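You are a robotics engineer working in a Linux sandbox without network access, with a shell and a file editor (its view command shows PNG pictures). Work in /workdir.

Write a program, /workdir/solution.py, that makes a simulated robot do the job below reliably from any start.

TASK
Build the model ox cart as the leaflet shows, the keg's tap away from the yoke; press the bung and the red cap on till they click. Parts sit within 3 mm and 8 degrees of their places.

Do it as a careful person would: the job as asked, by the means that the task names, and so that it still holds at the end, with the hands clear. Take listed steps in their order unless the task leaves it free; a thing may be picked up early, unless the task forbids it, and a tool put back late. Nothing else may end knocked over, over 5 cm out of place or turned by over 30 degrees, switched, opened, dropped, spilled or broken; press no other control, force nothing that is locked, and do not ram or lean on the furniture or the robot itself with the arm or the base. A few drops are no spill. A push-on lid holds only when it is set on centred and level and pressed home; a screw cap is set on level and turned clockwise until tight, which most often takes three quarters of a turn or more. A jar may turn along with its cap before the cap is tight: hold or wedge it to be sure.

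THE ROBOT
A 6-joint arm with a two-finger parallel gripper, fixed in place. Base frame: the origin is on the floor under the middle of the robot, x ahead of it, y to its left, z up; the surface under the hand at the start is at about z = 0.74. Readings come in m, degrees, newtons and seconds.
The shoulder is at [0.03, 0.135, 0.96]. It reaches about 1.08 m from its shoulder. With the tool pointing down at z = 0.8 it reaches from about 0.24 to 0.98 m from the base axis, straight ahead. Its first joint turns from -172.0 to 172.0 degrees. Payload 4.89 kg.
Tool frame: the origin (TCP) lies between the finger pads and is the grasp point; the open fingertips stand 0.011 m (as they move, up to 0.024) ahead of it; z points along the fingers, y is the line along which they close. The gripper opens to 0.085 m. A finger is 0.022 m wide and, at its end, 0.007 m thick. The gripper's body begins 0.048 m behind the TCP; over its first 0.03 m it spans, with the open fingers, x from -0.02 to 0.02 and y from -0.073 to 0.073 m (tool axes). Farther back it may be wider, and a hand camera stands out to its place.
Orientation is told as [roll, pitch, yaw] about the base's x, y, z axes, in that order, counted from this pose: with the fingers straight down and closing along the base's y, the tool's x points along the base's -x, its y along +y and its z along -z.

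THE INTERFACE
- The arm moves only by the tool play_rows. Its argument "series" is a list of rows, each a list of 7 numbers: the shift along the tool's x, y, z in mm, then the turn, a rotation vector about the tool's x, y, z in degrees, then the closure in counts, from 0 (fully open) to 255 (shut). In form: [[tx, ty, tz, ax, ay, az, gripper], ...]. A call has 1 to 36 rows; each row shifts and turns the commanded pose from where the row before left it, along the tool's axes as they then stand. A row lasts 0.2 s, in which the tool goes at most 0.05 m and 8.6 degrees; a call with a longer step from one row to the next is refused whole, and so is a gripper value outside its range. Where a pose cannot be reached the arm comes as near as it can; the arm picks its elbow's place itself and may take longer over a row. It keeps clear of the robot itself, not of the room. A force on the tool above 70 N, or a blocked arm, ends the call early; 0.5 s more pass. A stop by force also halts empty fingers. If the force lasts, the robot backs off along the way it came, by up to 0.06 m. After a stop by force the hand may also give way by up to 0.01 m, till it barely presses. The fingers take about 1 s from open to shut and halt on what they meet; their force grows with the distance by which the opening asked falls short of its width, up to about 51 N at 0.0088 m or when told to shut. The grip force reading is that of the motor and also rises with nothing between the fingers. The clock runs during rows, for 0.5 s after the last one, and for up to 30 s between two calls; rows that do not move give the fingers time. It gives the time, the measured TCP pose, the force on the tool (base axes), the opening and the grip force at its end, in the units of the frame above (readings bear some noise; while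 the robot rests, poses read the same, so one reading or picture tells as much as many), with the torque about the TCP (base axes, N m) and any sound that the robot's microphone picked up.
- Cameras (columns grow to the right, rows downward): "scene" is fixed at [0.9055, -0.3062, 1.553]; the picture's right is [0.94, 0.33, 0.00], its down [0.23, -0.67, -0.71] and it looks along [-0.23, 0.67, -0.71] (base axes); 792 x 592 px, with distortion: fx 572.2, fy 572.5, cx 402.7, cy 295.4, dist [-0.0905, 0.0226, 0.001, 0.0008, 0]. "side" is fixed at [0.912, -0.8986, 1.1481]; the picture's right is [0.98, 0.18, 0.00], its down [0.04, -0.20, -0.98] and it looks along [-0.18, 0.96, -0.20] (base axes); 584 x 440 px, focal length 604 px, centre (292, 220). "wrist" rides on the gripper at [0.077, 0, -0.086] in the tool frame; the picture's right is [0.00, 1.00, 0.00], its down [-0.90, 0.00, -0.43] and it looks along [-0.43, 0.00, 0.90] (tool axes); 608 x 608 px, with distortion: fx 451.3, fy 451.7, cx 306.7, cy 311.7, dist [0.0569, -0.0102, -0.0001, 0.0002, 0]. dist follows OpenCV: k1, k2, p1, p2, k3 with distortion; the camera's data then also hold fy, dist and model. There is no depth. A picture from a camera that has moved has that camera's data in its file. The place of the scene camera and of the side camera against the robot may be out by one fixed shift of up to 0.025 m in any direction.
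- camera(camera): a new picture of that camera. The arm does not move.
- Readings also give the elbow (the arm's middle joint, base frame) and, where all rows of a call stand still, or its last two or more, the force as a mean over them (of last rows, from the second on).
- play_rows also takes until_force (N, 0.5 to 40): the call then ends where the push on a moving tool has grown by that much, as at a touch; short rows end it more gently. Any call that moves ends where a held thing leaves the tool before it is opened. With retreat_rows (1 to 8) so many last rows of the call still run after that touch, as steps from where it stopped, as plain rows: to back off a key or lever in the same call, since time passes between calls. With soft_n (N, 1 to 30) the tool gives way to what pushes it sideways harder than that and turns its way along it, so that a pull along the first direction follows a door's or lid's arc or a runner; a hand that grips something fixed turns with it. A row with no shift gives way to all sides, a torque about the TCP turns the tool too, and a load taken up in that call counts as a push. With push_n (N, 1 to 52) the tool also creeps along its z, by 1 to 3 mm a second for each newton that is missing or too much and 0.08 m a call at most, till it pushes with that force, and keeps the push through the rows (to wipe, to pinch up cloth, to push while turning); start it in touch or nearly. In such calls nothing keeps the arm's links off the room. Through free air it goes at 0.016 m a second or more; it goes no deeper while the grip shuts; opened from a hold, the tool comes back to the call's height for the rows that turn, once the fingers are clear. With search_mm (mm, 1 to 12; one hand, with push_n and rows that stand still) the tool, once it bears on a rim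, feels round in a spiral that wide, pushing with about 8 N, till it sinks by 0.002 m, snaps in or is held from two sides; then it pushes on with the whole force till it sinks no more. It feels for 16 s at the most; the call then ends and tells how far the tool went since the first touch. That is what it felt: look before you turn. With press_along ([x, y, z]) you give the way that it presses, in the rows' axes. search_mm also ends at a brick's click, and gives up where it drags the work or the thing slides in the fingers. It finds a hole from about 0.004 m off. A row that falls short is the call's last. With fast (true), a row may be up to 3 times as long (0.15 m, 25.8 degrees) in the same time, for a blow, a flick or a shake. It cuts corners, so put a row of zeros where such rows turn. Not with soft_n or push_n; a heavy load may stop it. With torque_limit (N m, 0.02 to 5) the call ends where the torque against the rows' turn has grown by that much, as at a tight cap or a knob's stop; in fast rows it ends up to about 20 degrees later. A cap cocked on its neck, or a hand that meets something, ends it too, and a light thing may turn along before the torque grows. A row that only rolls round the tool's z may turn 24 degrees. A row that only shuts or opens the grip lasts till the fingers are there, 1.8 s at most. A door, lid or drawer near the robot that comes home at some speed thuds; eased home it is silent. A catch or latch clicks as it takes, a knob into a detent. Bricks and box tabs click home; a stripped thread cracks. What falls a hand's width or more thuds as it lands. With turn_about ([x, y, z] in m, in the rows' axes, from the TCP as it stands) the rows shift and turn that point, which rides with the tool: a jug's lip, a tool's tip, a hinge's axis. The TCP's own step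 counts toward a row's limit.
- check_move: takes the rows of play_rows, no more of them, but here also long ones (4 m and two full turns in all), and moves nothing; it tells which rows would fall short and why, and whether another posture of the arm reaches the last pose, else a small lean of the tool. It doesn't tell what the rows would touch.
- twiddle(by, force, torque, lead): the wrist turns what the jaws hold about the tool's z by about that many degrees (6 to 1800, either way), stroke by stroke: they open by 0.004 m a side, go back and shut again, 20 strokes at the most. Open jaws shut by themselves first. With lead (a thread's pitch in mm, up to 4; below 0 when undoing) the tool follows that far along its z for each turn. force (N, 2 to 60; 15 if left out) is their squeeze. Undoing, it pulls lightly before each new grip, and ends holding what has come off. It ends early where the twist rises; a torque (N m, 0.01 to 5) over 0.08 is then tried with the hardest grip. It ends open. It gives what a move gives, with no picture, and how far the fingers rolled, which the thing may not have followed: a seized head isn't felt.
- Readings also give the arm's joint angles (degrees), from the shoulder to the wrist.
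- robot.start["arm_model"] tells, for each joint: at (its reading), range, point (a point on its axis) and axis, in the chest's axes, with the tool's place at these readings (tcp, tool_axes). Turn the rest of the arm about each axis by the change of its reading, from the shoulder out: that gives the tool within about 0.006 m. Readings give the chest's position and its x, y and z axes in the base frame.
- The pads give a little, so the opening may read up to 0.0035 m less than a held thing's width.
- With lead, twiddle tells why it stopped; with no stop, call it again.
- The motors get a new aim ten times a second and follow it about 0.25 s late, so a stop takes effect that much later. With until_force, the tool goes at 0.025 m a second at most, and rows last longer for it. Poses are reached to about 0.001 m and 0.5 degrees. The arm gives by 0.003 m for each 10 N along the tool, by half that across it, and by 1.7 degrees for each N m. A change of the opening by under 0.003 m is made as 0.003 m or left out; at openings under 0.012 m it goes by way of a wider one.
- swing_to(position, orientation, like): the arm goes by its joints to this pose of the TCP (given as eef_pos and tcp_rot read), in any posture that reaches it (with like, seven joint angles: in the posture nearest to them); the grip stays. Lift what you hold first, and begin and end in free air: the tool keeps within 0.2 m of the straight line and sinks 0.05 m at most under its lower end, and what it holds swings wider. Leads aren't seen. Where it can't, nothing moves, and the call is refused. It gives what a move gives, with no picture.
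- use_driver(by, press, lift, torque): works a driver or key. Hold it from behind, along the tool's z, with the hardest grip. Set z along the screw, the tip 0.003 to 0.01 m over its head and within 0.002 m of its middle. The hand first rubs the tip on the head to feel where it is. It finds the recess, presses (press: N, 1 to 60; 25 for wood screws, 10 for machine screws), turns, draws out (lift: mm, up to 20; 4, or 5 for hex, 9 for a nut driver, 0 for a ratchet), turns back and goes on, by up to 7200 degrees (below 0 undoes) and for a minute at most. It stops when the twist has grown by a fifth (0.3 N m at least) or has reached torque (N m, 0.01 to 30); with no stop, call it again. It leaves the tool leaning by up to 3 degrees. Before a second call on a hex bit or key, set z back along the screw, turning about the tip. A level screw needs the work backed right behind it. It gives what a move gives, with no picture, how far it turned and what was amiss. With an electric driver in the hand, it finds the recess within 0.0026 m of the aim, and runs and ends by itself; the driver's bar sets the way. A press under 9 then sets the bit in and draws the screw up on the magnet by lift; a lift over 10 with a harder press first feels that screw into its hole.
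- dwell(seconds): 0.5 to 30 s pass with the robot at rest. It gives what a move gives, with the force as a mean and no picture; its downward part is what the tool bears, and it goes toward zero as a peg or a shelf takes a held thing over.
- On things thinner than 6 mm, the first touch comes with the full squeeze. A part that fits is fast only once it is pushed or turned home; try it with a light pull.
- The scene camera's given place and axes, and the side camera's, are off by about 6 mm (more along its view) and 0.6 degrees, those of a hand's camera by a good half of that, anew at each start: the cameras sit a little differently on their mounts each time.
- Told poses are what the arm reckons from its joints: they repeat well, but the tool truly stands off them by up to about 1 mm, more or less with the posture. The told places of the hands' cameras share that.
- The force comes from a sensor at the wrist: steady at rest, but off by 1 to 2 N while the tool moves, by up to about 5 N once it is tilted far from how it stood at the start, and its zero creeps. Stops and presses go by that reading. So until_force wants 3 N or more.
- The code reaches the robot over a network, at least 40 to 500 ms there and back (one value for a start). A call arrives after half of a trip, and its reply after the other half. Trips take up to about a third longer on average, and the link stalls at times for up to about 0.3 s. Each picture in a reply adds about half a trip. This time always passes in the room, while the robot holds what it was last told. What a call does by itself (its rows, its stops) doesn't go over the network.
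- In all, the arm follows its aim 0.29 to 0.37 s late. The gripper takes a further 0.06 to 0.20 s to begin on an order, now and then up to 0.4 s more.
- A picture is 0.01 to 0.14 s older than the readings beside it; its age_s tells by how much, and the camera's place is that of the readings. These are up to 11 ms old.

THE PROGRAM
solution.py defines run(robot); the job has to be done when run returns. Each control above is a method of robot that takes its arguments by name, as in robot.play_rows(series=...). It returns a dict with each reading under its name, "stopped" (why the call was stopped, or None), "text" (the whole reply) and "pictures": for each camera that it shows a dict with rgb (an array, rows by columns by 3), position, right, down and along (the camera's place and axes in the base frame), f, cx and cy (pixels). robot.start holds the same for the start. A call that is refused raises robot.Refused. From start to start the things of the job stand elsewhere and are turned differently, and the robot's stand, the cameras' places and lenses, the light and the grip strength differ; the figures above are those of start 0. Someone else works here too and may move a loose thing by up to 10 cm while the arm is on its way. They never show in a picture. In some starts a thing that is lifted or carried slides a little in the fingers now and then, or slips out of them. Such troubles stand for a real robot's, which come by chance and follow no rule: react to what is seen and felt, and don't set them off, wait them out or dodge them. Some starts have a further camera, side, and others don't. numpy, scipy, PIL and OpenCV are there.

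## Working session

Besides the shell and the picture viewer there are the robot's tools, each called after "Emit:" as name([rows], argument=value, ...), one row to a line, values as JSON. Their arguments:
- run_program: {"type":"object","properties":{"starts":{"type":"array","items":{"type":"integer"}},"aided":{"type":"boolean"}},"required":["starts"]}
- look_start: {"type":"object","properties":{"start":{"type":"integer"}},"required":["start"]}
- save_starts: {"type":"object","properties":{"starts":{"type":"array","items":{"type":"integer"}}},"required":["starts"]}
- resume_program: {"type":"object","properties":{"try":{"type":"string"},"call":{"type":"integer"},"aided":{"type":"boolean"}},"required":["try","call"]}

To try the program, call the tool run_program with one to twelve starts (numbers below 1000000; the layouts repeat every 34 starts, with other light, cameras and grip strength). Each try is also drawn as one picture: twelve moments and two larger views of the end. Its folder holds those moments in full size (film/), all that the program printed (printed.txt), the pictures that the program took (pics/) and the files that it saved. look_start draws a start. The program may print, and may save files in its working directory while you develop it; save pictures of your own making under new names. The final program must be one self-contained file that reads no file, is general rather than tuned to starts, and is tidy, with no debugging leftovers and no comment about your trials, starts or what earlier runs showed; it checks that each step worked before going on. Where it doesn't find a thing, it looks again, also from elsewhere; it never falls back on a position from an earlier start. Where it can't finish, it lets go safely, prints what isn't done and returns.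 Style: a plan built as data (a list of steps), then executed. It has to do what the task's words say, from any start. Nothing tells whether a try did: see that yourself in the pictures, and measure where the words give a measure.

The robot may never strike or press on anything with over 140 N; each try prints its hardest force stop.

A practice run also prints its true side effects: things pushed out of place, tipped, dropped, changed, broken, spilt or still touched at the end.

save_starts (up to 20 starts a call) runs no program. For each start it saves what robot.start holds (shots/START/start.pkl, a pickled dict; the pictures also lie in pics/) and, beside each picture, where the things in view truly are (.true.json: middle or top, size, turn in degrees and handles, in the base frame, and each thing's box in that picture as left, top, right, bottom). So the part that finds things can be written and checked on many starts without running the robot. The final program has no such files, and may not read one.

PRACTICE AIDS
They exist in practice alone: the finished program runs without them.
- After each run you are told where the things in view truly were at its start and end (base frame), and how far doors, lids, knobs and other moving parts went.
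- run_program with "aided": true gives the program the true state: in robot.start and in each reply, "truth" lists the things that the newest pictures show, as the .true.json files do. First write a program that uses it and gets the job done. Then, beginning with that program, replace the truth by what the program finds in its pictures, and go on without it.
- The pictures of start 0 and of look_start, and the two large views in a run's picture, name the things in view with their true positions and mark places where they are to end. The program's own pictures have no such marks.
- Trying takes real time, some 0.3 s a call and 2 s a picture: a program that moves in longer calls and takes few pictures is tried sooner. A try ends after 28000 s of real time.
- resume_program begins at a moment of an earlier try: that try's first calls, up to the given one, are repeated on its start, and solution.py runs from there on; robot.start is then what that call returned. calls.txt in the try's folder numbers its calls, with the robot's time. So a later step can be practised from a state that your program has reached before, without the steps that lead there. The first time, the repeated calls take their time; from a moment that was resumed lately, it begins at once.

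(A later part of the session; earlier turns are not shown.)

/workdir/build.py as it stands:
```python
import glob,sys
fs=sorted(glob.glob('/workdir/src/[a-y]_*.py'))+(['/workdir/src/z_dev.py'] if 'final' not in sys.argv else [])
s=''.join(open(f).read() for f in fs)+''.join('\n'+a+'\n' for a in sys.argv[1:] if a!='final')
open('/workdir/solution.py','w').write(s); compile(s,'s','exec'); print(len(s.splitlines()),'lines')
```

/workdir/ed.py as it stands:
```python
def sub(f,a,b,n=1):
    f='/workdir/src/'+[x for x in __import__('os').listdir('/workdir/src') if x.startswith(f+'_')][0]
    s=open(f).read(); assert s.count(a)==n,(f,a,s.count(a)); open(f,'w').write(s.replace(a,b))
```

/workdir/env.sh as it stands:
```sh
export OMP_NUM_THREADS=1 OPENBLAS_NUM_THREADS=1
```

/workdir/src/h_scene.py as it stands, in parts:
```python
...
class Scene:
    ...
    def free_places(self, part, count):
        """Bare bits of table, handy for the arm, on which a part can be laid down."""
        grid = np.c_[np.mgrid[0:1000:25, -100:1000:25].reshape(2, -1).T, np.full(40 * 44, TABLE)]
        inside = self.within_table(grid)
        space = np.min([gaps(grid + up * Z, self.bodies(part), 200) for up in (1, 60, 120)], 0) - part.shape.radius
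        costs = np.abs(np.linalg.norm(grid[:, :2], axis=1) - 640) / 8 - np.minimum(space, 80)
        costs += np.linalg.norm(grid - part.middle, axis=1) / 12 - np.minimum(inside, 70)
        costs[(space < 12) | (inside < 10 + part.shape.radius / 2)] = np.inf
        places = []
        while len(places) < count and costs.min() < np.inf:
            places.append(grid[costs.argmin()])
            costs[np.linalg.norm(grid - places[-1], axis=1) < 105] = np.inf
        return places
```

View /workdir/v/a.png

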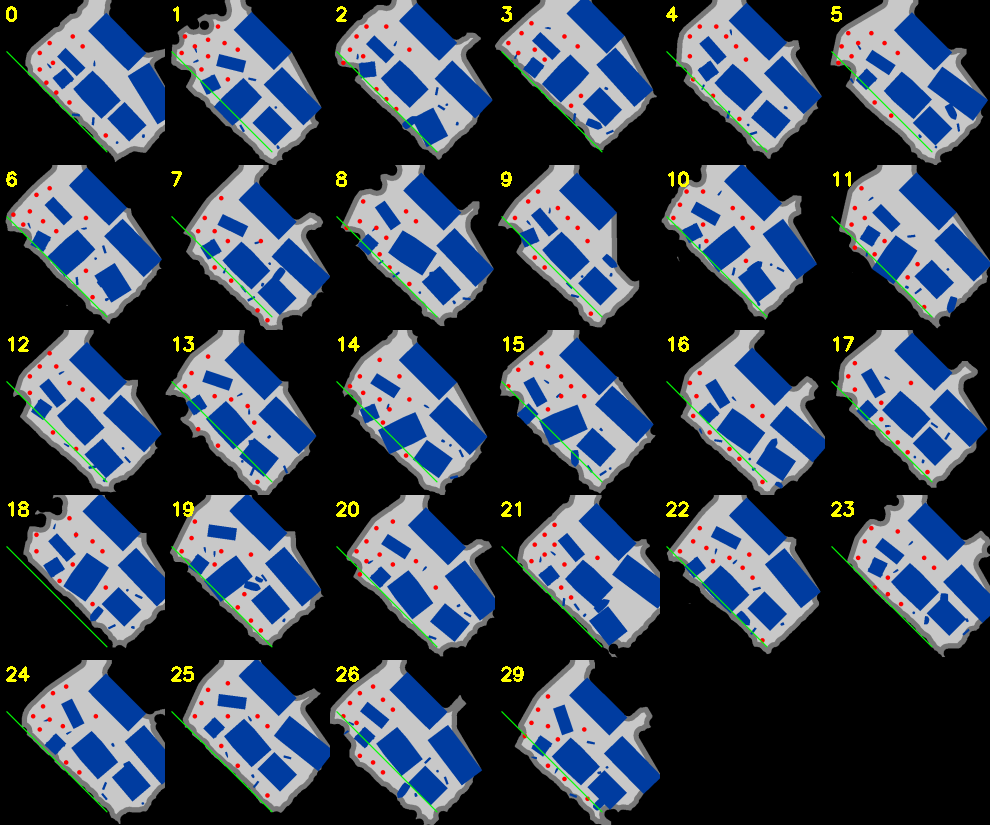

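```bash
cd /workdir; sed -n '/^class Kinematics/,$p' src/a_geo.py; grep -h "TEXT" runs/01[2-9]*/log.txt runs/02*/log.txt | grep -v "heard\|left the tool" | sed 's/^[^]]*\]//; s/row [0-9]*/row N/; s/\[[-0-9., ]*\]$//' | cut -c1-150 | sort | uniq -c | sort -rn | head
```

```text
class Kinematics:
    UPPER, FORE, SIDE, WRIST, TOOL = 425.0, 392.0, 134.0, 100.0, 242.0
    LOW = np.array([-165, -90, 12, 20, 28, -173])
    HIGH = np.array([165, 105, 155, 240, 143, 173])

    def __init__(self, start):
        self.base = 1000 * (np.array(start["chest position"]) + start["arm_model"]["point"][0])

    def joints(self, T):
        """Joint angles with the elbow up for one tool pose or many; NaN out of reach."""
        z = T[..., :3, 2]
        c = T[..., :3, 3] - self.TOOL * z - self.base
        r = np.hypot(c[..., 0], c[..., 1])
        q1 = np.arctan2(c[..., 1], c[..., 0]) - np.arcsin(self.SIDE / np.maximum(r, self.SIDE))
        e = np.cos(q1)[..., None] * X + np.sin(q1)[..., None] * Y
        pitch = np.arctan2(-dot(z, e), -z[..., 2])
        w = np.cos(pitch)[..., None] * e - np.sin(pitch)[..., None] * Z
        u = c - self.WRIST * w
        k = (dot(u, e) ** 2 + u[..., 2] ** 2 - self.UPPER ** 2 - self.FORE ** 2) / (2 * self.UPPER * self.FORE)
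        q3 = np.arccos(k.clip(-1, 1))
        q2 = np.arctan2(dot(u, e), u[..., 2]) - np.arctan2(self.FORE * np.sin(q3), self.UPPER + self.FORE * k)
        q5 = np.arccos((z[..., 1] * e[..., 0] - z[..., 0] * e[..., 1]).clip(-1, 1))
        q6 = np.arctan2(dot(w, T[..., :3, 1]), -dot(w, T[..., :3, 0]))
        q = np.degrees(np.stack([q1, q2, q3, q2 + q3 - pitch, q5, q6], -1))
        fine = np.all((q > self.LOW) & (q < self.HIGH), -1) & (r > self.SIDE + 60)
        return np.where(fine[..., None], q, np.nan)

    def strain(self, T):
        """How awkward tool poses are: tilted, or near the joints' ends; infinite out of reach."""
        q = self.joints(T)
        spare = np.minimum(q - self.LOW, self.HIGH - q) / (10, 10, 25, 10, 10, 10)
        tilt = np.degrees(np.arccos((-T[..., 2, 2]).clip(-1, 1)))
        return np.nan_to_num((tilt / 28) ** 2 + 4 * (np.maximum(1 - spare, 0) ** 2).sum(-1), nan=np.inf, posinf=np.inf)

    def links(self, q):
        """Tool pose, and the places of the elbow and the three wrist joints."""
        q1, q2, q3, q4, q5, q6 = np.radians(q)
        e, n = np.array([np.cos(q1), np.sin(q1), 0]), np.array([-np.sin(q1), np.cos(q1), 0])
        pitch = q2 + q3 - q4
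        elbow = self.base + self.UPPER * (np.sin(q2) * e + np.cos(q2) * Z)
        first = elbow + self.FORE * (np.sin(q2 + q3) * e + np.cos(q2 + q3) * Z)
        w = np.cos(pitch) * e - np.sin(pitch) * Z
        z = np.sin(q5) * (-np.sin(pitch) * e - np.cos(pitch) * Z) + np.cos(q5) * n
        x = -np.cos(q6) * w - np.sin(q6) * np.cross(z, w)
        second = first + self.SIDE * n
        third = second + self.WRIST * w
        return pose(third + self.TOOL * z, np.c_[x, np.cross(z, x), z]), np.array([elbow, first, second, third])


def told_pose(reply):
    R = Rotation.from_euler("xyz", reply["tcp_rot"], degrees=True).as_matrix() @ TOOL_DOWN
    return pose(1000 * np.array(reply["eef_pos"]), R)
    397    TEXT None ['stops so far: 2, the hardest at 70 N'] 
    108    TEXT None ['stops so far: 1, the hardest at 70 N'] 
      2    TEXT stopped in row N: the force on the tool changed by as much as was asked; the commanded pose now lies on the row's line, as far along as the to
```

```bash
cd /workdir; . ./env.sh; grep -l "stops so far" runs/*/log.txt | tr '\n' ' '; cat > e8.py <<'E'
from ed import sub
sub('a', '''tilted, or near the joints' ends; infinite''', '''tilted, near the joints' ends or close to the body; infinite''')
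sub('a', '''        return np.nan_to_num((tilt / 28) ** 2 + 4 * (np.maximum(1 - spare, 0) ** 2).sum(-1), nan=np.inf, posinf=np.inf)
''', '''        cramped = np.maximum(370 - np.linalg.norm(T[..., :2, 3] - self.TOOL * T[..., :2, 2], axis=-1), 0)
        strain = (tilt / 28) ** 2 + 4 * (np.maximum(1 - spare, 0) ** 2).sum(-1) + (cramped / 35) ** 2
        return np.nan_to_num(strain, nan=np.inf, posinf=np.inf)
''')
sub('h', "(inside < 10 + part.shape.radius / 2)", "(inside < 25 + part.shape.radius / 2)")
sub('h', "- np.minimum(inside, 70)", "- np.minimum(inside, 70 + part.shape.radius)")
E
python e8.py; python build.py; timeout 550 python t41.py 2 0 3 5 7 9 13 16 17 18 19 21 23 24 25 26 29 | sed 's/stake [0-9]([0-9,]*); //g' | cut -c1-220
```

```text
runs/017_start12/log.txt 2315 lines
0: pin 0 9(60,30)AXLE 1; pin 11(44,45); bung 11r(17,7) 9(60,30);  19
3: pin 14r(16,3) 10(60,30); pin 11(45,45); bung 2 9(60,30);  12
5: pin 10(60,30); pin 0 9(60,30); saddle 4(15,15); keg 1(24,22) 1(23,22) 1(23,22) 1(23,22); bung 9(53,37);  16
7: pin 0 9(60,30); pin 0 9(60,30); keg 0(4,15); bung 10r(7,7) 9(60,30);  14
9: pin 0 9(60,30); pin 11(45,45); keg 2(26,27) 4(34,34) 1(23,22); bung 0 9(60,30); cap 3(15,15);  23
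13: pin 0 9(60,30); pin 0 10(60,30); saddle 1(12,0); bung 0 9(60,30);  15
16: wheel ASIDE saddle 0 0; pin 0 9(60,30); pin 10(60,30); saddle 10(48,45) 1; bung 9(52,37);  9
17: pin 9(58,30)AXLE 1; pin 0 9(60,30); bung 10(45,45);  15
18: pin 2(15,15) 10(53,37); pin 5(15,15) 10(53,38); saddle 8(45,45) 1; bung 2 9(60,30); cap 3(15,15);  15
19: wheel ASIDE keg 0 0; pin 0 9(60,30); pin 0 9(60,30); saddle 4 10(45,45) 1; keg 1(23,22) 1(23,22) 1(23,22) 1(23,23); bung 9(29,60);  24
21: pin 11(45,45)AXLE 1; pin 11(45,45); keg 3(9,34) 1(23,23) 1(23,23); bung 9(60,30);  18
23: pin 6 11(45,45)AXLE 1 [13s]; pin 4(15,15) 9(60,30); saddle 12(44,45) 1; saddle 5(15,15); bung NONE@here;  24
24: pin 11(52,37)AXLE 2; pin 10(26,60); keg 1(12,11); bung 1 9(60,30); yoke 4(15,15); cap 4(15,15);  16
25: pin 0 10(53,37)AXLE 2 [20s]; pin 12(45,45); saddle 4(15,15); bung 9(30,60); cap 7(34,15);  28
26: pin 11(45,45); pin 11(45,45); bung 9(60,30);  5
29: pin 0 9(60,30); pin 0 9(60,30); keg 0(5,15); bung 12r(8,8) 9(60,30);  17
```

```bash
cd /workdir && ls && wc -l src/*.py solution.py && ls runs | tail -30
```

```text
build.py
chaos.py
dev.py
e1.py
e2.py
e3.py
e4.py
e5.py
e6.py
e7.py
e8.py
ed.py
env.sh
exp1.py
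exp2.py
exp3.py
exp_common.py
fake.py
fit_frame.py
fit_joint.py
fit_pad.py
fit_parts.py
gt.py
gt2.py
lg.sh
log.txt
mem.py
mv.py
pics
runs
rv.py
score.py
shapefit.py
sheet.py
shots
solution.py
src
src_v1
src_v2
src_v3
src_v4
src_v5
start0
t1.py
t10.py
t11.py
t12.py
t13.py
t14.py
t15.py
t16.py
t17.py
t18.py
t19.py
t2.py
t20.py
t21.py
t22.py
t23.py
t24.py
t25.py
t26.py
t27.py
t28.py
t29.py
t3.py
t30.py
t31.py
t32.py
t33.py
t34.py
t35.py
t36.py
t37.py
t38.py
t39.py
t4.py
t40.py
t41.py
t42.py
t43.py
t44.py
t45.py
t46.py
t47.py
t5.py
t6.py
t7.py
t8.py
t9.py
tr.py
truth.py
v
   153 src/a_geo.py
   204 src/b_shape.py
   222 src/c_models.py
   179 src/d_view.py
   248 src/e_find.py
   183 src/f_arm.py
   266 src/g_grasp.py
   324 src/h_scene.py
   438 src/i_job.py
    98 src/z_dev.py
  2315 solution.py
  4630 total
014_start1
014_start17
014_start29
015_start1
015_start17
016_start0
016_start17
016_start2
016_start21
016_start29
016_start7
017_start10
017_start11
017_start12
017_start13
017_start14
017_start15
017_start18
017_start4
017_start6
017_start8
018_start0
019_start0
020_start0
021_start19
021_start20
021_start22
021_start23
021_start25
021_start26
```

```bash
cd /workdir && cat src/i_job.py
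```

```text
# ---------------------------------------------------------------- the job

# A part's place is given in its host's frame, and out is the shift from which it comes in.
Step = namedtuple("Step", "action kind host place out", defaults=[None] * 4)

PLAN = [
    Step("survey", "table"),
    *[Step("fit", "wheel", "frame", lying(Y, at=(-45, 67 * side, 78)), 61 * side * Y) for side in (1, -1)],
    *[Step("fit", "pin", "frame", pose((-45, 91.8 * side, 85.8)), 28 * Z) for side in (1, -1)],
    *[Step("fit", "saddle", "frame", pose((x, 0, 104)), 17 * Z) for x in (-73, -17)],
    Step("fit", "keg", "frame", pose((-45, 0, 140)), 20 * Z),
    Step("fit", "bung", "keg", pose((0, 0, 28.5)), 16 * Z),
    Step("press", "bung"),
    Step("check", "cart"),
    *[Step("fit", "stake", "frame", pose((x, y, 104)), 18 * Z) for x, y in STAKE_HOLES],
    Step("fit", "yoke", "frame", pose((135.4, 0, 104)), 28 * Z),
    Step("fit", "cap", "frame", pose((135.4, 0, 118)), 16 * Z),
    Step("press", "cap"),
    Step("check", "cart"),
]

# How far short of its place a part may be let go: it drops in by itself, or is pressed home afterwards.
SHORT = {"wheel": 2, "pin": 10, "saddle": 4, "keg": 3.5, "bung": 5, "stake": 5, "yoke": 5, "cap": 5}
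PRESSED = [step.kind for step in PLAN if step.action == "press"]
# By how much a host may have moved since it was last seen, along and about the base's axes.
PLAY = {**dict.fromkeys(("frame", *RACKS), (1.5, 1.5, 0.2, 0.1, 0.1, 1)), "keg": (0.7, 0.7, 0.3, 2, 2, 0.7)}
STAND_OFF, TRIES = 42, 10
# A step is tried again after a setback, and after a reckoning that its pictures did not allow.
MISHAPS = (Setback, ArithmeticError, LookupError, ValueError, cv2.error)


def squared(T, pinch):
    """A part's pose in the hand once the pads have centred it and turned it square to them."""
    axis = T[:3, :3] @ pinch.axis
    T = pivoted(T, swing(axis, np.sign(axis[1]) * Y), np.array(pinch.centre, float))
    return shifted(T, -apply(T, pinch.centre)[1] * Y)


def hover(site, stance):
    """The tool pose at which the held part is looked at before it goes to a site."""
    return shifted(stance.tool, site.out + 14 * unit(site.out))


class Builder:
    """Carries out the steps of the plan. For each step that is done, done holds the part that it dealt with."""

    def __init__(self, robot):
        self.scene = Scene(robot)
        self.arm, self.done, self.move, self.shunned = self.scene.arm, {}, None, []

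    def host(self, step):
        return self.scene.all(step.host)[0]

    def goal(self, step):
        T = self.host(step).T
        return T @ step.place, T[:3, :3] @ step.out

    def undo(self, part):
        """Counts a part as loose again."""
        self.done, part.host = {number: thing for number, thing in self.done.items() if thing is not part}, None

    # ---- handling one part

    def take(self, part):
        scene, arm, stance, grasp = self.scene, self.arm, self.move.take, self.move.grasp
        part.T, before = nearest_alike(part.kind, part.T, stance.tool @ inv(grasp.T)), shifted(stance.tool, STAND_OFF * stance.way)
        if scene.room().clearance(before, arm.opening) < 8 or arm.opening < stance.opening:
            arm.open_to(stance.opening)
        scene.travel(before, 40)
        views, others = [scene.look()], scene.bodies(part)
        hidden = agreement(part.shape, part.T, views, others)[1] < 25
        if not hidden and not scene.refit(part, views, (1.5, 1.5, 0.4, 1, 1, 3), others):
            if part.host:
                part.host.doubted = True
            part.doubted = True
            raise Setback(f"the {part.kind} is not where it was")
        tool = part.T @ grasp.T
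        arm.open_to(stance.opening)
        arm.line(shifted(tool, STAND_OFF * stance.way))
        stopped = arm.feel(tool, 8) and apart(arm.at, tool)[0] > 2
        part.host, arm.clicked = None, False
        if not stopped:
            arm.shut()
        if stopped or not (8 if grasp.pinch.rough else grasp.pinch.width - 4.5) < arm.opening < grasp.pinch.width + 2:
            arm.open_to(stance.opening)
            arm.line(shifted(tool, STAND_OFF * stance.way))
            self.shunned.append(tool)
            raise Setback(f"the fingers did not get hold of the {part.kind}")
        scene.held, scene.in_hand = part, squared(inv(arm.at) @ part.T, grasp.pinch)
        if arm.feel(shifted(arm.aim, self.move.origin.out), 40, 4):
            raise Setback(f"the {part.kind} did not come along")

    def holds(self):
        return self.arm.opening > min(self.move.grasp.pinch.width / 2, 8)

    def sight(self, view):
        """Corrects the pose of the held part, which may have slid in the fingers, and tells whether it was seen."""
        scene, shape, pivot = self.scene, self.scene.held.shape, np.array(self.move.grasp.pinch.centre, float)
        others, was = scene.bodies(*scene.family(scene.held)), view.tool @ scene.in_hand
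        across, trials = view.tool[:3, 1], []
        down = axes(across * across[2] - Z, across)
        for x, tip in sorted(itertools.product((0, -5, 5), (0, -12, 12, -25, 25)), key=np.linalg.norm):
            for z in (0, 3, -4, 8):
                T = shifted(pivoted(was, turn(across, tip), pivot), down @ (x, 0, z))
                T = fit(shape, T, [view], stiffness((0.8, 0.3, 4, 0.7, 5, 0.7), down), others, (12, 8, 5, 3, 2), pivot=pivot)
                trials.append((agreement(shape, T, [view], others)[0] - np.linalg.norm((x, z, tip / 3)) / 150, T))
            value, T = max(trials, key=lambda t: t[0])
            if value > 0.62:
                break
        if value < 0.3:
            return False
        slide = offset(was, T, pivot)
        if np.linalg.norm(slide[:3]) < 2.2 and np.linalg.norm(slide[3:]) < 5:
            T = fit(shape, T, [view], stiffness((0.17, 0.3, 0.17, 0.7, 1, 0.7), down), others, (3, 2), was, pivot)
        scene.in_hand = inv(view.tool) @ T
        return True

    def tool_for(self, goal):
        return nearest_alike(self.scene.held.kind, goal, self.arm.aim @ self.scene.in_hand) @ inv(self.scene.in_hand)

    def line_up(self, step):
        """From a picture of the held part and its host: the tool pose that puts the part in its place."""
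        scene, view, host, part = self.scene, self.scene.look(), self.host(step), self.scene.held
        if not self.sight(view):
            raise Setback(f"the {part.kind} is not to be seen in the hand")
        if not scene.refit(host, [view], PLAY[host.kind], scene.bodies(host) + [(part.shape, view.tool @ scene.in_hand)], (6, 4, 3, 2)):
            host.doubted = True
            raise Setback(f"the {host.kind} is not where it was")
        tool = self.tool_for(self.goal(step)[0])
        if scene.room().clearance(tool, self.arm.opening) < -1.5:
            raise Setback(f"the {part.kind} has slid too far in the fingers")
        return tool

    def let_go(self, stance):
        scene, arm, part = self.scene, self.arm, self.scene.held
        scene.move(part, arm.at @ scene.in_hand)
        scene.held = None
        arm.open_to(stance.opening)
        arm.feel(shifted(arm.aim, STAND_OFF * stance.way), 15, 5)

    def slide_in(self, step, tool, force):
        """Slides the held part into its place, and tells how far short of it the part stops."""
        arm, way, free = self.arm, unit(self.goal(step)[1]), self.arm.force
        level = abs(way[2]) < 0.5
        if level:
            # A sideways push would move the light cart sooner than stop the hand, so the entry is checked by eye.
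            arm.feel(shifted(tool, 0.65 * self.goal(step)[1]), force, 2)
            tool, before = self.line_up(step), tool
            if apart(tool, before)[0] > 4:
                return np.inf
            arm.aim = arm.at
            tool = shifted(arm.at, (tool - arm.at)[:3, 3] @ way * way)
        arm.feel(tool if level else shifted(tool, -2 * way), force, 2)
        if step.kind in PRESSED and step.host not in RACKS:
            # A catch springs back if it is let go half way, so it is pushed home while the fingers keep the part straight.
            for push in (12, 19, 26, 33, 40, 47, 54, 54, 54):
                if not arm.clicked and -1 < (arm.at - tool)[:3, 3] @ way < 9.5:
                    arm.bear(free + push * way)
            arm.play([arm.at] * 2)
        return (arm.at - tool)[:3, 3] @ way

    def caught(self, step):
        """Tells whether the part that was taken last has clicked home. From then on it must not be pulled."""
        return step.kind in PRESSED and step.host not in RACKS and self.arm.clicked

    def insert(self, step):
        scene, arm, stance, out = self.scene, self.arm, self.move.put, self.goal(step)[1]
        scene.travel(hover(self.move.site, stance), 40)
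        for force, aside in ((9, 0), (12, 1.4), (15, -1.4), (20, 0)):
            tool = self.line_up(step)
            away = (tool @ scene.in_hand)[:3, 3] - (tool @ scene.mount)[:3, 3]
            tool = shifted(tool, aside * unit(np.cross(np.cross(out, away), out)))
            arm.line(shifted(tool, out))
            try:
                if self.slide_in(step, tool, force) < SHORT[step.kind] and self.holds() or self.caught(step):
                    return self.let_go(stance)
            finally:
                if scene.held:
                    arm.feel(shifted(tool, out + 6 * unit(out)), 25, 4)
            if not self.holds():
                raise Setback(f"the {step.kind} slipped out")
        self.shunned.append(tool)
        raise Setback(f"the {step.kind} does not go in")

    def set_down(self, site, stance):
        scene, arm = self.scene, self.arm
        scene.travel(hover(site, stance), 40)
        tool = stance.tool
        if not self.move.grasp.pinch.rough and self.sight(scene.look()):
            if scene.room().clearance(self.tool_for(site.T), arm.opening) > -1:
                tool = self.tool_for(site.T)
        arm.line(shifted(tool, site.out))
        arm.feel(shifted(tool, -2 * unit(site.out)), 7, 2)
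        self.let_go(stance)

    def nudge(self, part):
        """Slides a part that can't be grasped further into the open, and tells whether there was a way to."""
        scene, arm = self.scene, self.arm
        for _, start, opening, shift in Corner(scene.room(part), part.shape, part.T, scene.within_table).nudges():
            way_in = route(scene.room(), arm.aim, start, opening)
            if not way_in:
                continue
            arm.open_to(opening)
            arm.follow(way_in, 130)
            arm.shut()
            arm.feel(shifted(start, shift), 7, 4)
            arm.open_to(opening)
            scene.move(part, shifted(part.T, (arm.at - start)[:3, 3] * (1, 1, 0)))
            arm.feel(shifted(arm.aim, 25 * Z if opening and scene.room().clearance(shifted(arm.aim, 25 * Z), opening) > 0 else -5 * unit(shift)), 10)
            return True
        return False

    def sits(self, step, part, views):
        """Tells whether the views show a part in its place or, if it is yet to be pressed, ready over it."""
        (home, out), others, proud = self.goal(step), self.scene.bodies(part), part.kind in PRESSED
        home, trials = nearest_alike(part.kind, home, part.T), []
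        stiff = stiffness((2, 0.5, 0.5, 6, 1, 1) if part.kind == "keg" else (0.4, 0.4, 3, 3, 3, 2), home[:3, :3])
        for goal in [shifted(home, up * unit(out)) for up in ((0, 4, 8) if proud else [0])]:
            for start in (goal, part.T):
                T = fit(part.shape, start, views, stiff, others, (6, 4, 3, 2), goal, 0 * X)
                trials.append((merit(part.shape, T, views, others, self.scene.palette), T, goal))
        value, T, goal = max(trials, key=lambda t: t[0])
        if value > 0.35:
            self.scene.move(part, T)
        far, turned = apart(T, nearest_alike(part.kind, goal, T))
        most_far, most_turned = (4, 25) if proud else (2, 5.5) if part.kind == "keg" else (2.5, 7.5)
        return value > 0.35 and far < most_far and turned < most_turned

    def verify(self, step, part, views):
        """Tells whether a part sits right, looking again from close by if the given views leave a doubt."""
        scene, host = self.scene, self.host(step)

        def shown(views):
            scene.refit(host, views, PLAY[host.kind], scene.bodies(host), (6, 4, 3, 2))
            return self.sits(step, part, views)

        return shown(views) or shown(scene.inspect(part) or [])

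    def recover(self):
        """Empties the hand after a setback: puts a held part down, or notes where it fell."""
        scene, arm, part = self.scene, self.arm, self.scene.held
        arm.play([arm.at] * 3)
        if not part or not self.holds():
            if part:
                scene.held, part.doubted = None, True
                scene.move(part, pose(arm.at[:3, 3] * (1, 1, 0) + TABLE * Z) @ RESTS[part.kind][0])
            arm.feel(shifted(arm.aim, 15 * Z), 10, 5)
            return
        try:
            self.set_down(self.move.origin, self.move.take)
        except Setback:
            arm.play([arm.at] * 3)
            if self.holds():
                arm.feel(shifted(arm.aim, (TABLE - arm.aim[2, 3]) * Z), 5, 5)
                self.let_go(self.move.take)
            else:
                self.recover()

    # ---- the steps

    def survey(self, number, step):
        self.scene.survey()

    def places(self, part, room):
        """Sites at which a part can be laid on the bare table."""
        return [Site(room, part.kind, pose(place, turn(Z, yaw)) @ rest, LIFT, self.shunned)
                for place in self.scene.free_places(part, 5 if part.kind == "keg" else 10)
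                for rest in STEADY_RESTS[part.kind] for yaw in range(0, 360, 45)]

    def seats(self, step, room):
        """Empty holes in which a peg can be stood for a regrasp: in the racks and, for a pin, in the other axle."""
        if step.kind not in ("pin", "bung", "stake"):
            return []
        seats = [step._replace(host=rack, place=place) for rack, place in SEATS[step.kind] if self.scene.all(rack)]
        seats += [other for other in PLAN if other.kind == step.kind == "pin" and other is not step]
        return [Site(room, step.kind, *self.goal(seat), self.shunned, seat) for seat in seats
                if all(apart(t.T, self.goal(seat)[0])[0] > 15 for t in self.scene.all(step.kind))]

    def bars(self, step, shape, T):
        """Tells whether a shape at this pose lies where the step's part has to pass."""
        (goal, out), room = self.goal(step), Room(None, [(shape, T)])
        return any(room.gap(SHAPES[step.kind], shifted(goal, s * out)) < 6 for s in np.linspace(0, 1.3, 8))

    def plan_move(self, step, part, bearable=0, aside=False):
        """A part's next move toward the step's place or, if aside, out of its way. None if there is no such move.

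        Regrasps are thought of if the direct move costs more than is bearable. A part that is in its place already is
        drawn out the way it came.
        """
        scene, (T, out) = self.scene, self.goal(step)
        room, off = scene.room(part), (part.T - T)[:3, 3]
        engaged = np.linalg.norm(np.cross(off, unit(out))) < 6 and np.linalg.norm(off) < np.linalg.norm(out)
        lies = shifted(part.T, max(0, TABLE - apply(part.T, part.shape.corners)[:, 2].min()) * Z)
        for _ in range(6):
            here = Site(room, part.kind, lies, out if engaged else LIFT, self.shunned)
            if aside:
                move = first_move(here, [], [s for s in self.places(part, room) if not self.bars(step, part.shape, s.T)])
            else:
                there = Site(room, part.kind, T, out, self.shunned, step)
                move = shared_grasp(here, there)
                if not move or move.cost > bearable:
                    move = first_move(here, self.places(part, room) + self.seats(step, room), [there]) or move
            if not move:
                break
            lifted, load = shifted(move.take.tool, here.out), (part.shape, inv(move.grasp.T))
            if not route(scene.room(), self.arm.aim, shifted(move.take.tool, STAND_OFF * move.take.way), move.take.opening):
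                self.shunned.append(move.take.tool)
            elif not route(room, lifted, hover(move.site, move.put), move.grasp.pinch.width, load):
                self.shunned.append(move.put.tool)
            else:
                return move

    def clear_way(self, step):
        """Moves the loose parts of other kinds that lie where the step's part has to pass."""
        for part in self.scene.all(*PINCHES):
            if not part.host and part.kind != step.kind and self.bars(step, part.shape, part.T):
                self.scene.locate(part)
                self.move = self.plan_move(step, part, aside=True)
                if self.move:
                    self.take(part)
                    self.set_down(self.move.site, self.move.put)
                elif not self.nudge(part):
                    raise Setback(f"the {part.kind} is in the way")
                self.scene.locate(part)
                if self.bars(step, part.shape, part.T):
                    raise Setback(f"the {part.kind} is still in the way")

    def fit(self, number, step):
        scene = self.scene
        self.clear_way(step)
        spares = [t for t in scene.all(step.kind) if t not in self.done.values()]
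        spares.sort(key=lambda t: (bool(t.host), np.linalg.norm(t.middle - self.goal(step)[0][:3, 3])))
        for moves in range(6 + len(spares)):
            if not spares:
                raise Setback(f"the hand can't get at the {step.kind}")
            part = spares[0]
            if not part.host or part.doubted:
                scene.locate(part)
            self.move = self.plan_move(step, part, 13 + 4 * moves)
            if not self.move:
                if part.host or self.plan_move(step, part, aside=True) or not self.nudge(part):
                    spares.pop(0)
                continue
            self.take(part)
            target = self.move.site.step
            if not target:
                self.set_down(self.move.site, self.move.put)
                continue
            self.insert(target)
            if self.caught(target) or self.verify(target, part, [scene.look()]):
                part.host = self.host(target)
                if target is step:
                    return part
        raise Setback(f"the {step.kind} is not in its place")

    def press(self, number, step):
        """Presses a part home with the fingertips, unless it has clicked as it was fitted."""
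        scene, arm, part, fitting = self.scene, self.arm, self.done[number - 1], PLAN[number - 1]
        if self.caught(fitting):
            return part
        room, over = scene.room(part), (fingertip(0) + 8) * Z
        tools = [pose(apply(part.T, part.shape.hi * Z) + over, looking(yaw)) for yaw in range(0, 360, 15)]
        tool = min(tools, key=lambda T: arm.kinematics.strain(T) - min(room.clearance(T, 0), 10) + apart(T, arm.aim)[1] / 100)
        arm.open_to(40)
        scene.travel(shifted(tool, 20 * Z), 30)
        if not self.verify(fitting, part, [scene.look()]):
            self.undo(part)
            raise Setback(f"the {part.kind} is not where it was")
        home = nearest_alike(part.kind, self.goal(fitting)[0], part.T)
        top = apply(part.T, part.shape.hi * Z)
        lean = (apply(home, (part.shape.hi + (inv(home) @ part.T)[:3, 3]) * Z) - top) * (1, 1, 0)
        tool = pose(top + over + lean / 2, tool[:3, :3])
        scene.travel(shifted(tool, 10 * Z))
        arm.shut()
        arm.feel(shifted(tool, -17 * Z), 4, 2)
        if np.linalg.norm(lean) > 1.5:
            # A part that leans is stood up under a light touch; pressed as it is, it would shove its host aside.
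            arm.play([shifted(arm.aim, lean * s) for s in np.linspace(0, 1, 8)], push_n=3)
            arm.aim = arm.at
        for force in (10, 20, 32, 44, 52, 52):
            if not arm.clicked:
                arm.play([arm.aim] * 7, push_n=force)
        arm.aim = arm.at
        arm.line(shifted(arm.at, 60 * Z))
        arm.open_to(40)
        if not (self.caught(fitting) or self.verify(fitting, part, [scene.look()]) and apart(part.T, home)[0] < 2):
            raise Setback(f"the {part.kind} did not click")
        scene.move(part, home)
        return part

    def check(self, number, step):
        """Looks over what is fitted so far and has not clicked. The saddles are hidden, but the keg shows how they sit."""
        scene, frame = self.scene, self.scene.all("frame")[0]
        views = scene.views_of(frame, 4, 330, (0, 20))
        if not scene.refit(frame, views, PLAY["frame"], scene.bodies(frame)):
            frame.doubted = True
            raise Setback("the frame is not where it was")
        for n, part in sorted(self.done.items()):
            if PLAN[n].action == "fit" and part.kind not in ("saddle", *PRESSED) and not self.verify(PLAN[n], part, views):
                self.undo(part)
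                raise Setback(f"the {part.kind} is out of place")

    def next_number(self, left):
        """Of like parts the farthest is fitted first, while the nearer places can still serve for a regrasp."""
        if PLAN[left[0]].action != "fit":
            return left[0]
        alike = [n for n in left if PLAN[n][:2] == PLAN[left[0]][:2]]
        return max(alike, key=lambda n: np.linalg.norm(self.goal(PLAN[n])[0][:2, 3]))

    def build(self):
        """Works through the plan, and returns the numbers of the steps that could not be done."""
        setbacks = [0] * len(PLAN)
        while True:
            left = [n for n in range(len(PLAN)) if n not in self.done]
            if not left or max(setbacks) >= TRIES:
                return left
            number = self.next_number(left)
            step = PLAN[number]
            try:
                if setbacks[number] % 3 == 2 and self.scene.all("frame"):
                    self.scene.refresh()
                for thing in self.scene.things:
                    if thing.doubted and thing.kind in ("frame", "keg", *RACKS):
                        self.scene.locate(thing)
                self.done[number] = getattr(self, step.action)(number, step)
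                self.shunned = []
            except MISHAPS as mishap:
                print(f"{step.action} {step.kind}: {mishap}")
                setbacks[number] += 1
                with contextlib.suppress(*MISHAPS):
                    self.recover()


def run(robot):
    left = Builder(robot).build()
    print("Not done: " + ", ".join(f"{PLAN[n].action} {PLAN[n].kind}" for n in left) if left else "The ox cart is built.")
```

```bash
cd /workdir && . ./env.sh; python build.py && cat src/z_dev.py | head -100 && wc -l solution.py
```

```text
2315 lines


# ======== dev hooks
import pickle, time, traceback, os
np.set_printoptions(precision=2, suppress=True, linewidth=200)
LOG = open('log.txt', 'w'); EV = []; T0 = time.time(); NP = [0]; B = [None]; NC = [0]
def P(*a): print(f'[{NC[0]} p{NP[0]} {time.time()-T0:.0f}s]', *a, file=LOG, flush=True)
def d6(A, Bb): return np.r_[Bb[:3, 3] - A[:3, 3], rotvec(Bb[:3, :3] @ A[:3, :3].T)]
def wrap(cls, name):
    def deco(f):
        old = getattr(cls, name)
        setattr(cls, name, lambda self, *a, **k: f(old, self, *a, **k))
    return deco
def snap(tag, **k):
    sc = B[0].scene
    EV.append(dict(tag=tag, pic=NP[0], call=NC[0], mount=sc.mount, told=sc.told, opening=sc.arm.opening, in_hand=sc.in_hand, held=sc.things.index(sc.held) if sc.held else None,
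                   fitted={n: sc.things.index(t) for n, t in B[0].done.items() if t in sc.things},
                   things=[(t.kind, t.T, sc.things.index(t.host) if t.host in sc.things else None) for t in sc.things], **k))
    pickle.dump(EV, open('ev.pkl', 'wb'))
AG = [0, 0]; _agreement = agreement
def agreement(shape, *a):
    r = _agreement(shape, *a)
    if B[0] and B[0].scene.held and shape is B[0].scene.held.shape: AG[:] = max(AG[0], r[0]), AG[1] + 1
    return r
class Spy:
    def __init__(s, r): s.r = r; s.start = r.start; s.Refused = r.Refused; s.truth = None
    def camera(s, **k):
        r = s.r.camera(**k); NP[0] += 1; NC[0] += 1; p = r['pictures'][k['camera']]; s.truth = r.get('truth')
        os.makedirs('mine', exist_ok=True)
        pickle.dump(dict(p, rgb=cv2.imencode('.jpg', np.asarray(p['rgb']), [1, 98, cv2.IMWRITE_JPEG_SAMPLING_FACTOR, cv2.IMWRITE_JPEG_SAMPLING_FACTOR_444])[1], truth=s.truth), open(f'mine/{NP[0]}.pkl', 'wb')); return r
    def play_rows(s, **k):
        r = s.r.play_rows(**k); NC[0] += 1
        extra = [l for l in r['text'].split('\n') if not l.startswith(('t:', 'eef', 'tcp', 'contact', 'wrist', 'grip', 'joint', 'elbow', 'chest', 'mean', 'stopped in row'))]
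        if extra or (r['stopped'] and 'as was asked' not in r['stopped']): P('  TEXT', r['stopped'], extra, r['contact_force'])
        return r
@wrap(Builder, '__init__')
def _(old, s, robot): old(s, Spy(robot)); B[0] = s
@wrap(Scene, 'survey')
def _(old, s):
    old(s); P('survey', s.mount[:3, 3], s.arm.shift, [(t.kind, t.middle[:2].round().tolist()) for t in s.things if not t.host]); snap('survey'); pickle.dump(s.palette.astype('f2'), open('pal.pkl', 'wb'))
@wrap(Scene, 'spot')
def _(old, s, kind, views, *a, **k):
    v, T = old(s, kind, views, *a, **k); th = k.get('thing') or (a[2] if len(a) > 2 else None)
    P('  spot', kind, len(views), round(v, 2), '' if T is None else d6(th.T, T) if th else T[:3, 3].round()); snap('spot', kind=kind, n=len(views), T=T); return v, T
@wrap(Scene, 'refit')
def _(old, s, thing, view, spread, others, *a):
    T = thing.T; ok = old(s, thing, view, spread, others, *a)
    P('  refit', thing.kind, ok, round(merit(thing.shape, thing.T, view, others, s.palette), 2), d6(T, thing.T)); snap('refit'); return ok
@wrap(Builder, 'take')
def _(old, s, part):
    move = s.move
    P('take', part.kind, part.middle, 'cost', round(move.cost, 1), 'tilt', round(angle(move.take.tool[:3, 2], -Z)), round(angle(move.put.tool[:3, 2], -Z)), move.grasp.pinch[:3], 'open', move.take.opening, move.put.opening)
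    old(s, part); P('  held', round(s.arm.opening, 1), s.arm.force, d6(inv(move.grasp.T), s.scene.in_hand))
@wrap(Builder, 'nudge')
def _(old, s, part):
    F = s.scene.all('frame')[0].T; P('nudge', part.kind, apply(inv(F), part.middle)); snap('nudge'); r = old(s, part); P('  nudged', r, apply(inv(F), part.middle), s.arm.opening, round(angle(s.arm.aim[:3, 2], -Z))); return r
@wrap(Builder, 'plan_move')
def _(old, s, step, part, *a, **k):
    r = old(s, step, part, *a, **k)
    if k or not r: P('plan', step.kind, part.kind, k, bool(r), part.middle.round()); snap('plan')
    return r
@wrap(Builder, 'sight')
def _(old, s, *a):
    T = s.scene.in_hand; AG[:] = 0, 0; r = old(s, *a); P('  sight', round(AG[0], 2), AG[1], d6(T, s.scene.in_hand)); snap('sight'); return r
@wrap(Arm, 'feel')
def _(old, s, T, force, *a):
    e = d6(s.aim, s.at); r = old(s, T, force, *a); P('  feel', force, r, 'before', e[:3], 'after', d6(T, s.at), s.force); return r
@wrap(Builder, 'sits')
def _(old, s, step, part, views):
    r = old(s, step, part, views); g = nearest_alike(part.kind, s.goal(step)[0], part.T); D = inv(g) @ part.T
    P('  sits', part.kind, r, round(merit(part.shape, part.T, views, s.scene.bodies(part), s.scene.palette), 2), D[:3, 3], rotvec(D[:3, :3])); snap('sits'); return r
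@wrap(Arm, 'play')
def _(old, s, poses, **o):
    a = s.at; r = old(s, poses, **o)
    if 'push_n' in o: P('  push', o['push_n'], d6(a, s.at)[:3], s.force)
    return r
@wrap(Arm, 'bear')
def _(old, s, f):
    a = s.at; old(s, f); P('  bear', f, d6(a, s.at), s.force)
@wrap(Arm, 'reckon_from')
def _(old, s, T):
    d = d6(s.at, T); old(s, T)
    if np.abs(d[:3]).max() > 1.0 or np.abs(d[3:]).max() > 0.3: P('  reckon', d)
@wrap(Builder, 'build')
def _(old, s):
    r = old(s); snap('end'); return r
_run = run
def run(robot):
    try: _run(robot)
    except Exception: P(traceback.format_exc()); print(traceback.format_exc()[-600:])
    P('end')
_print = print
def print(*a, **k):
    _print(*a, **k)
    if 'file' not in k:
        P('PRINT', *a)
        import sys
        if sys.exc_info()[0] and not issubclass(sys.exc_info()[0], Setback): P(traceback.format_exc()); _print('EXC')
2315 solution.py
```

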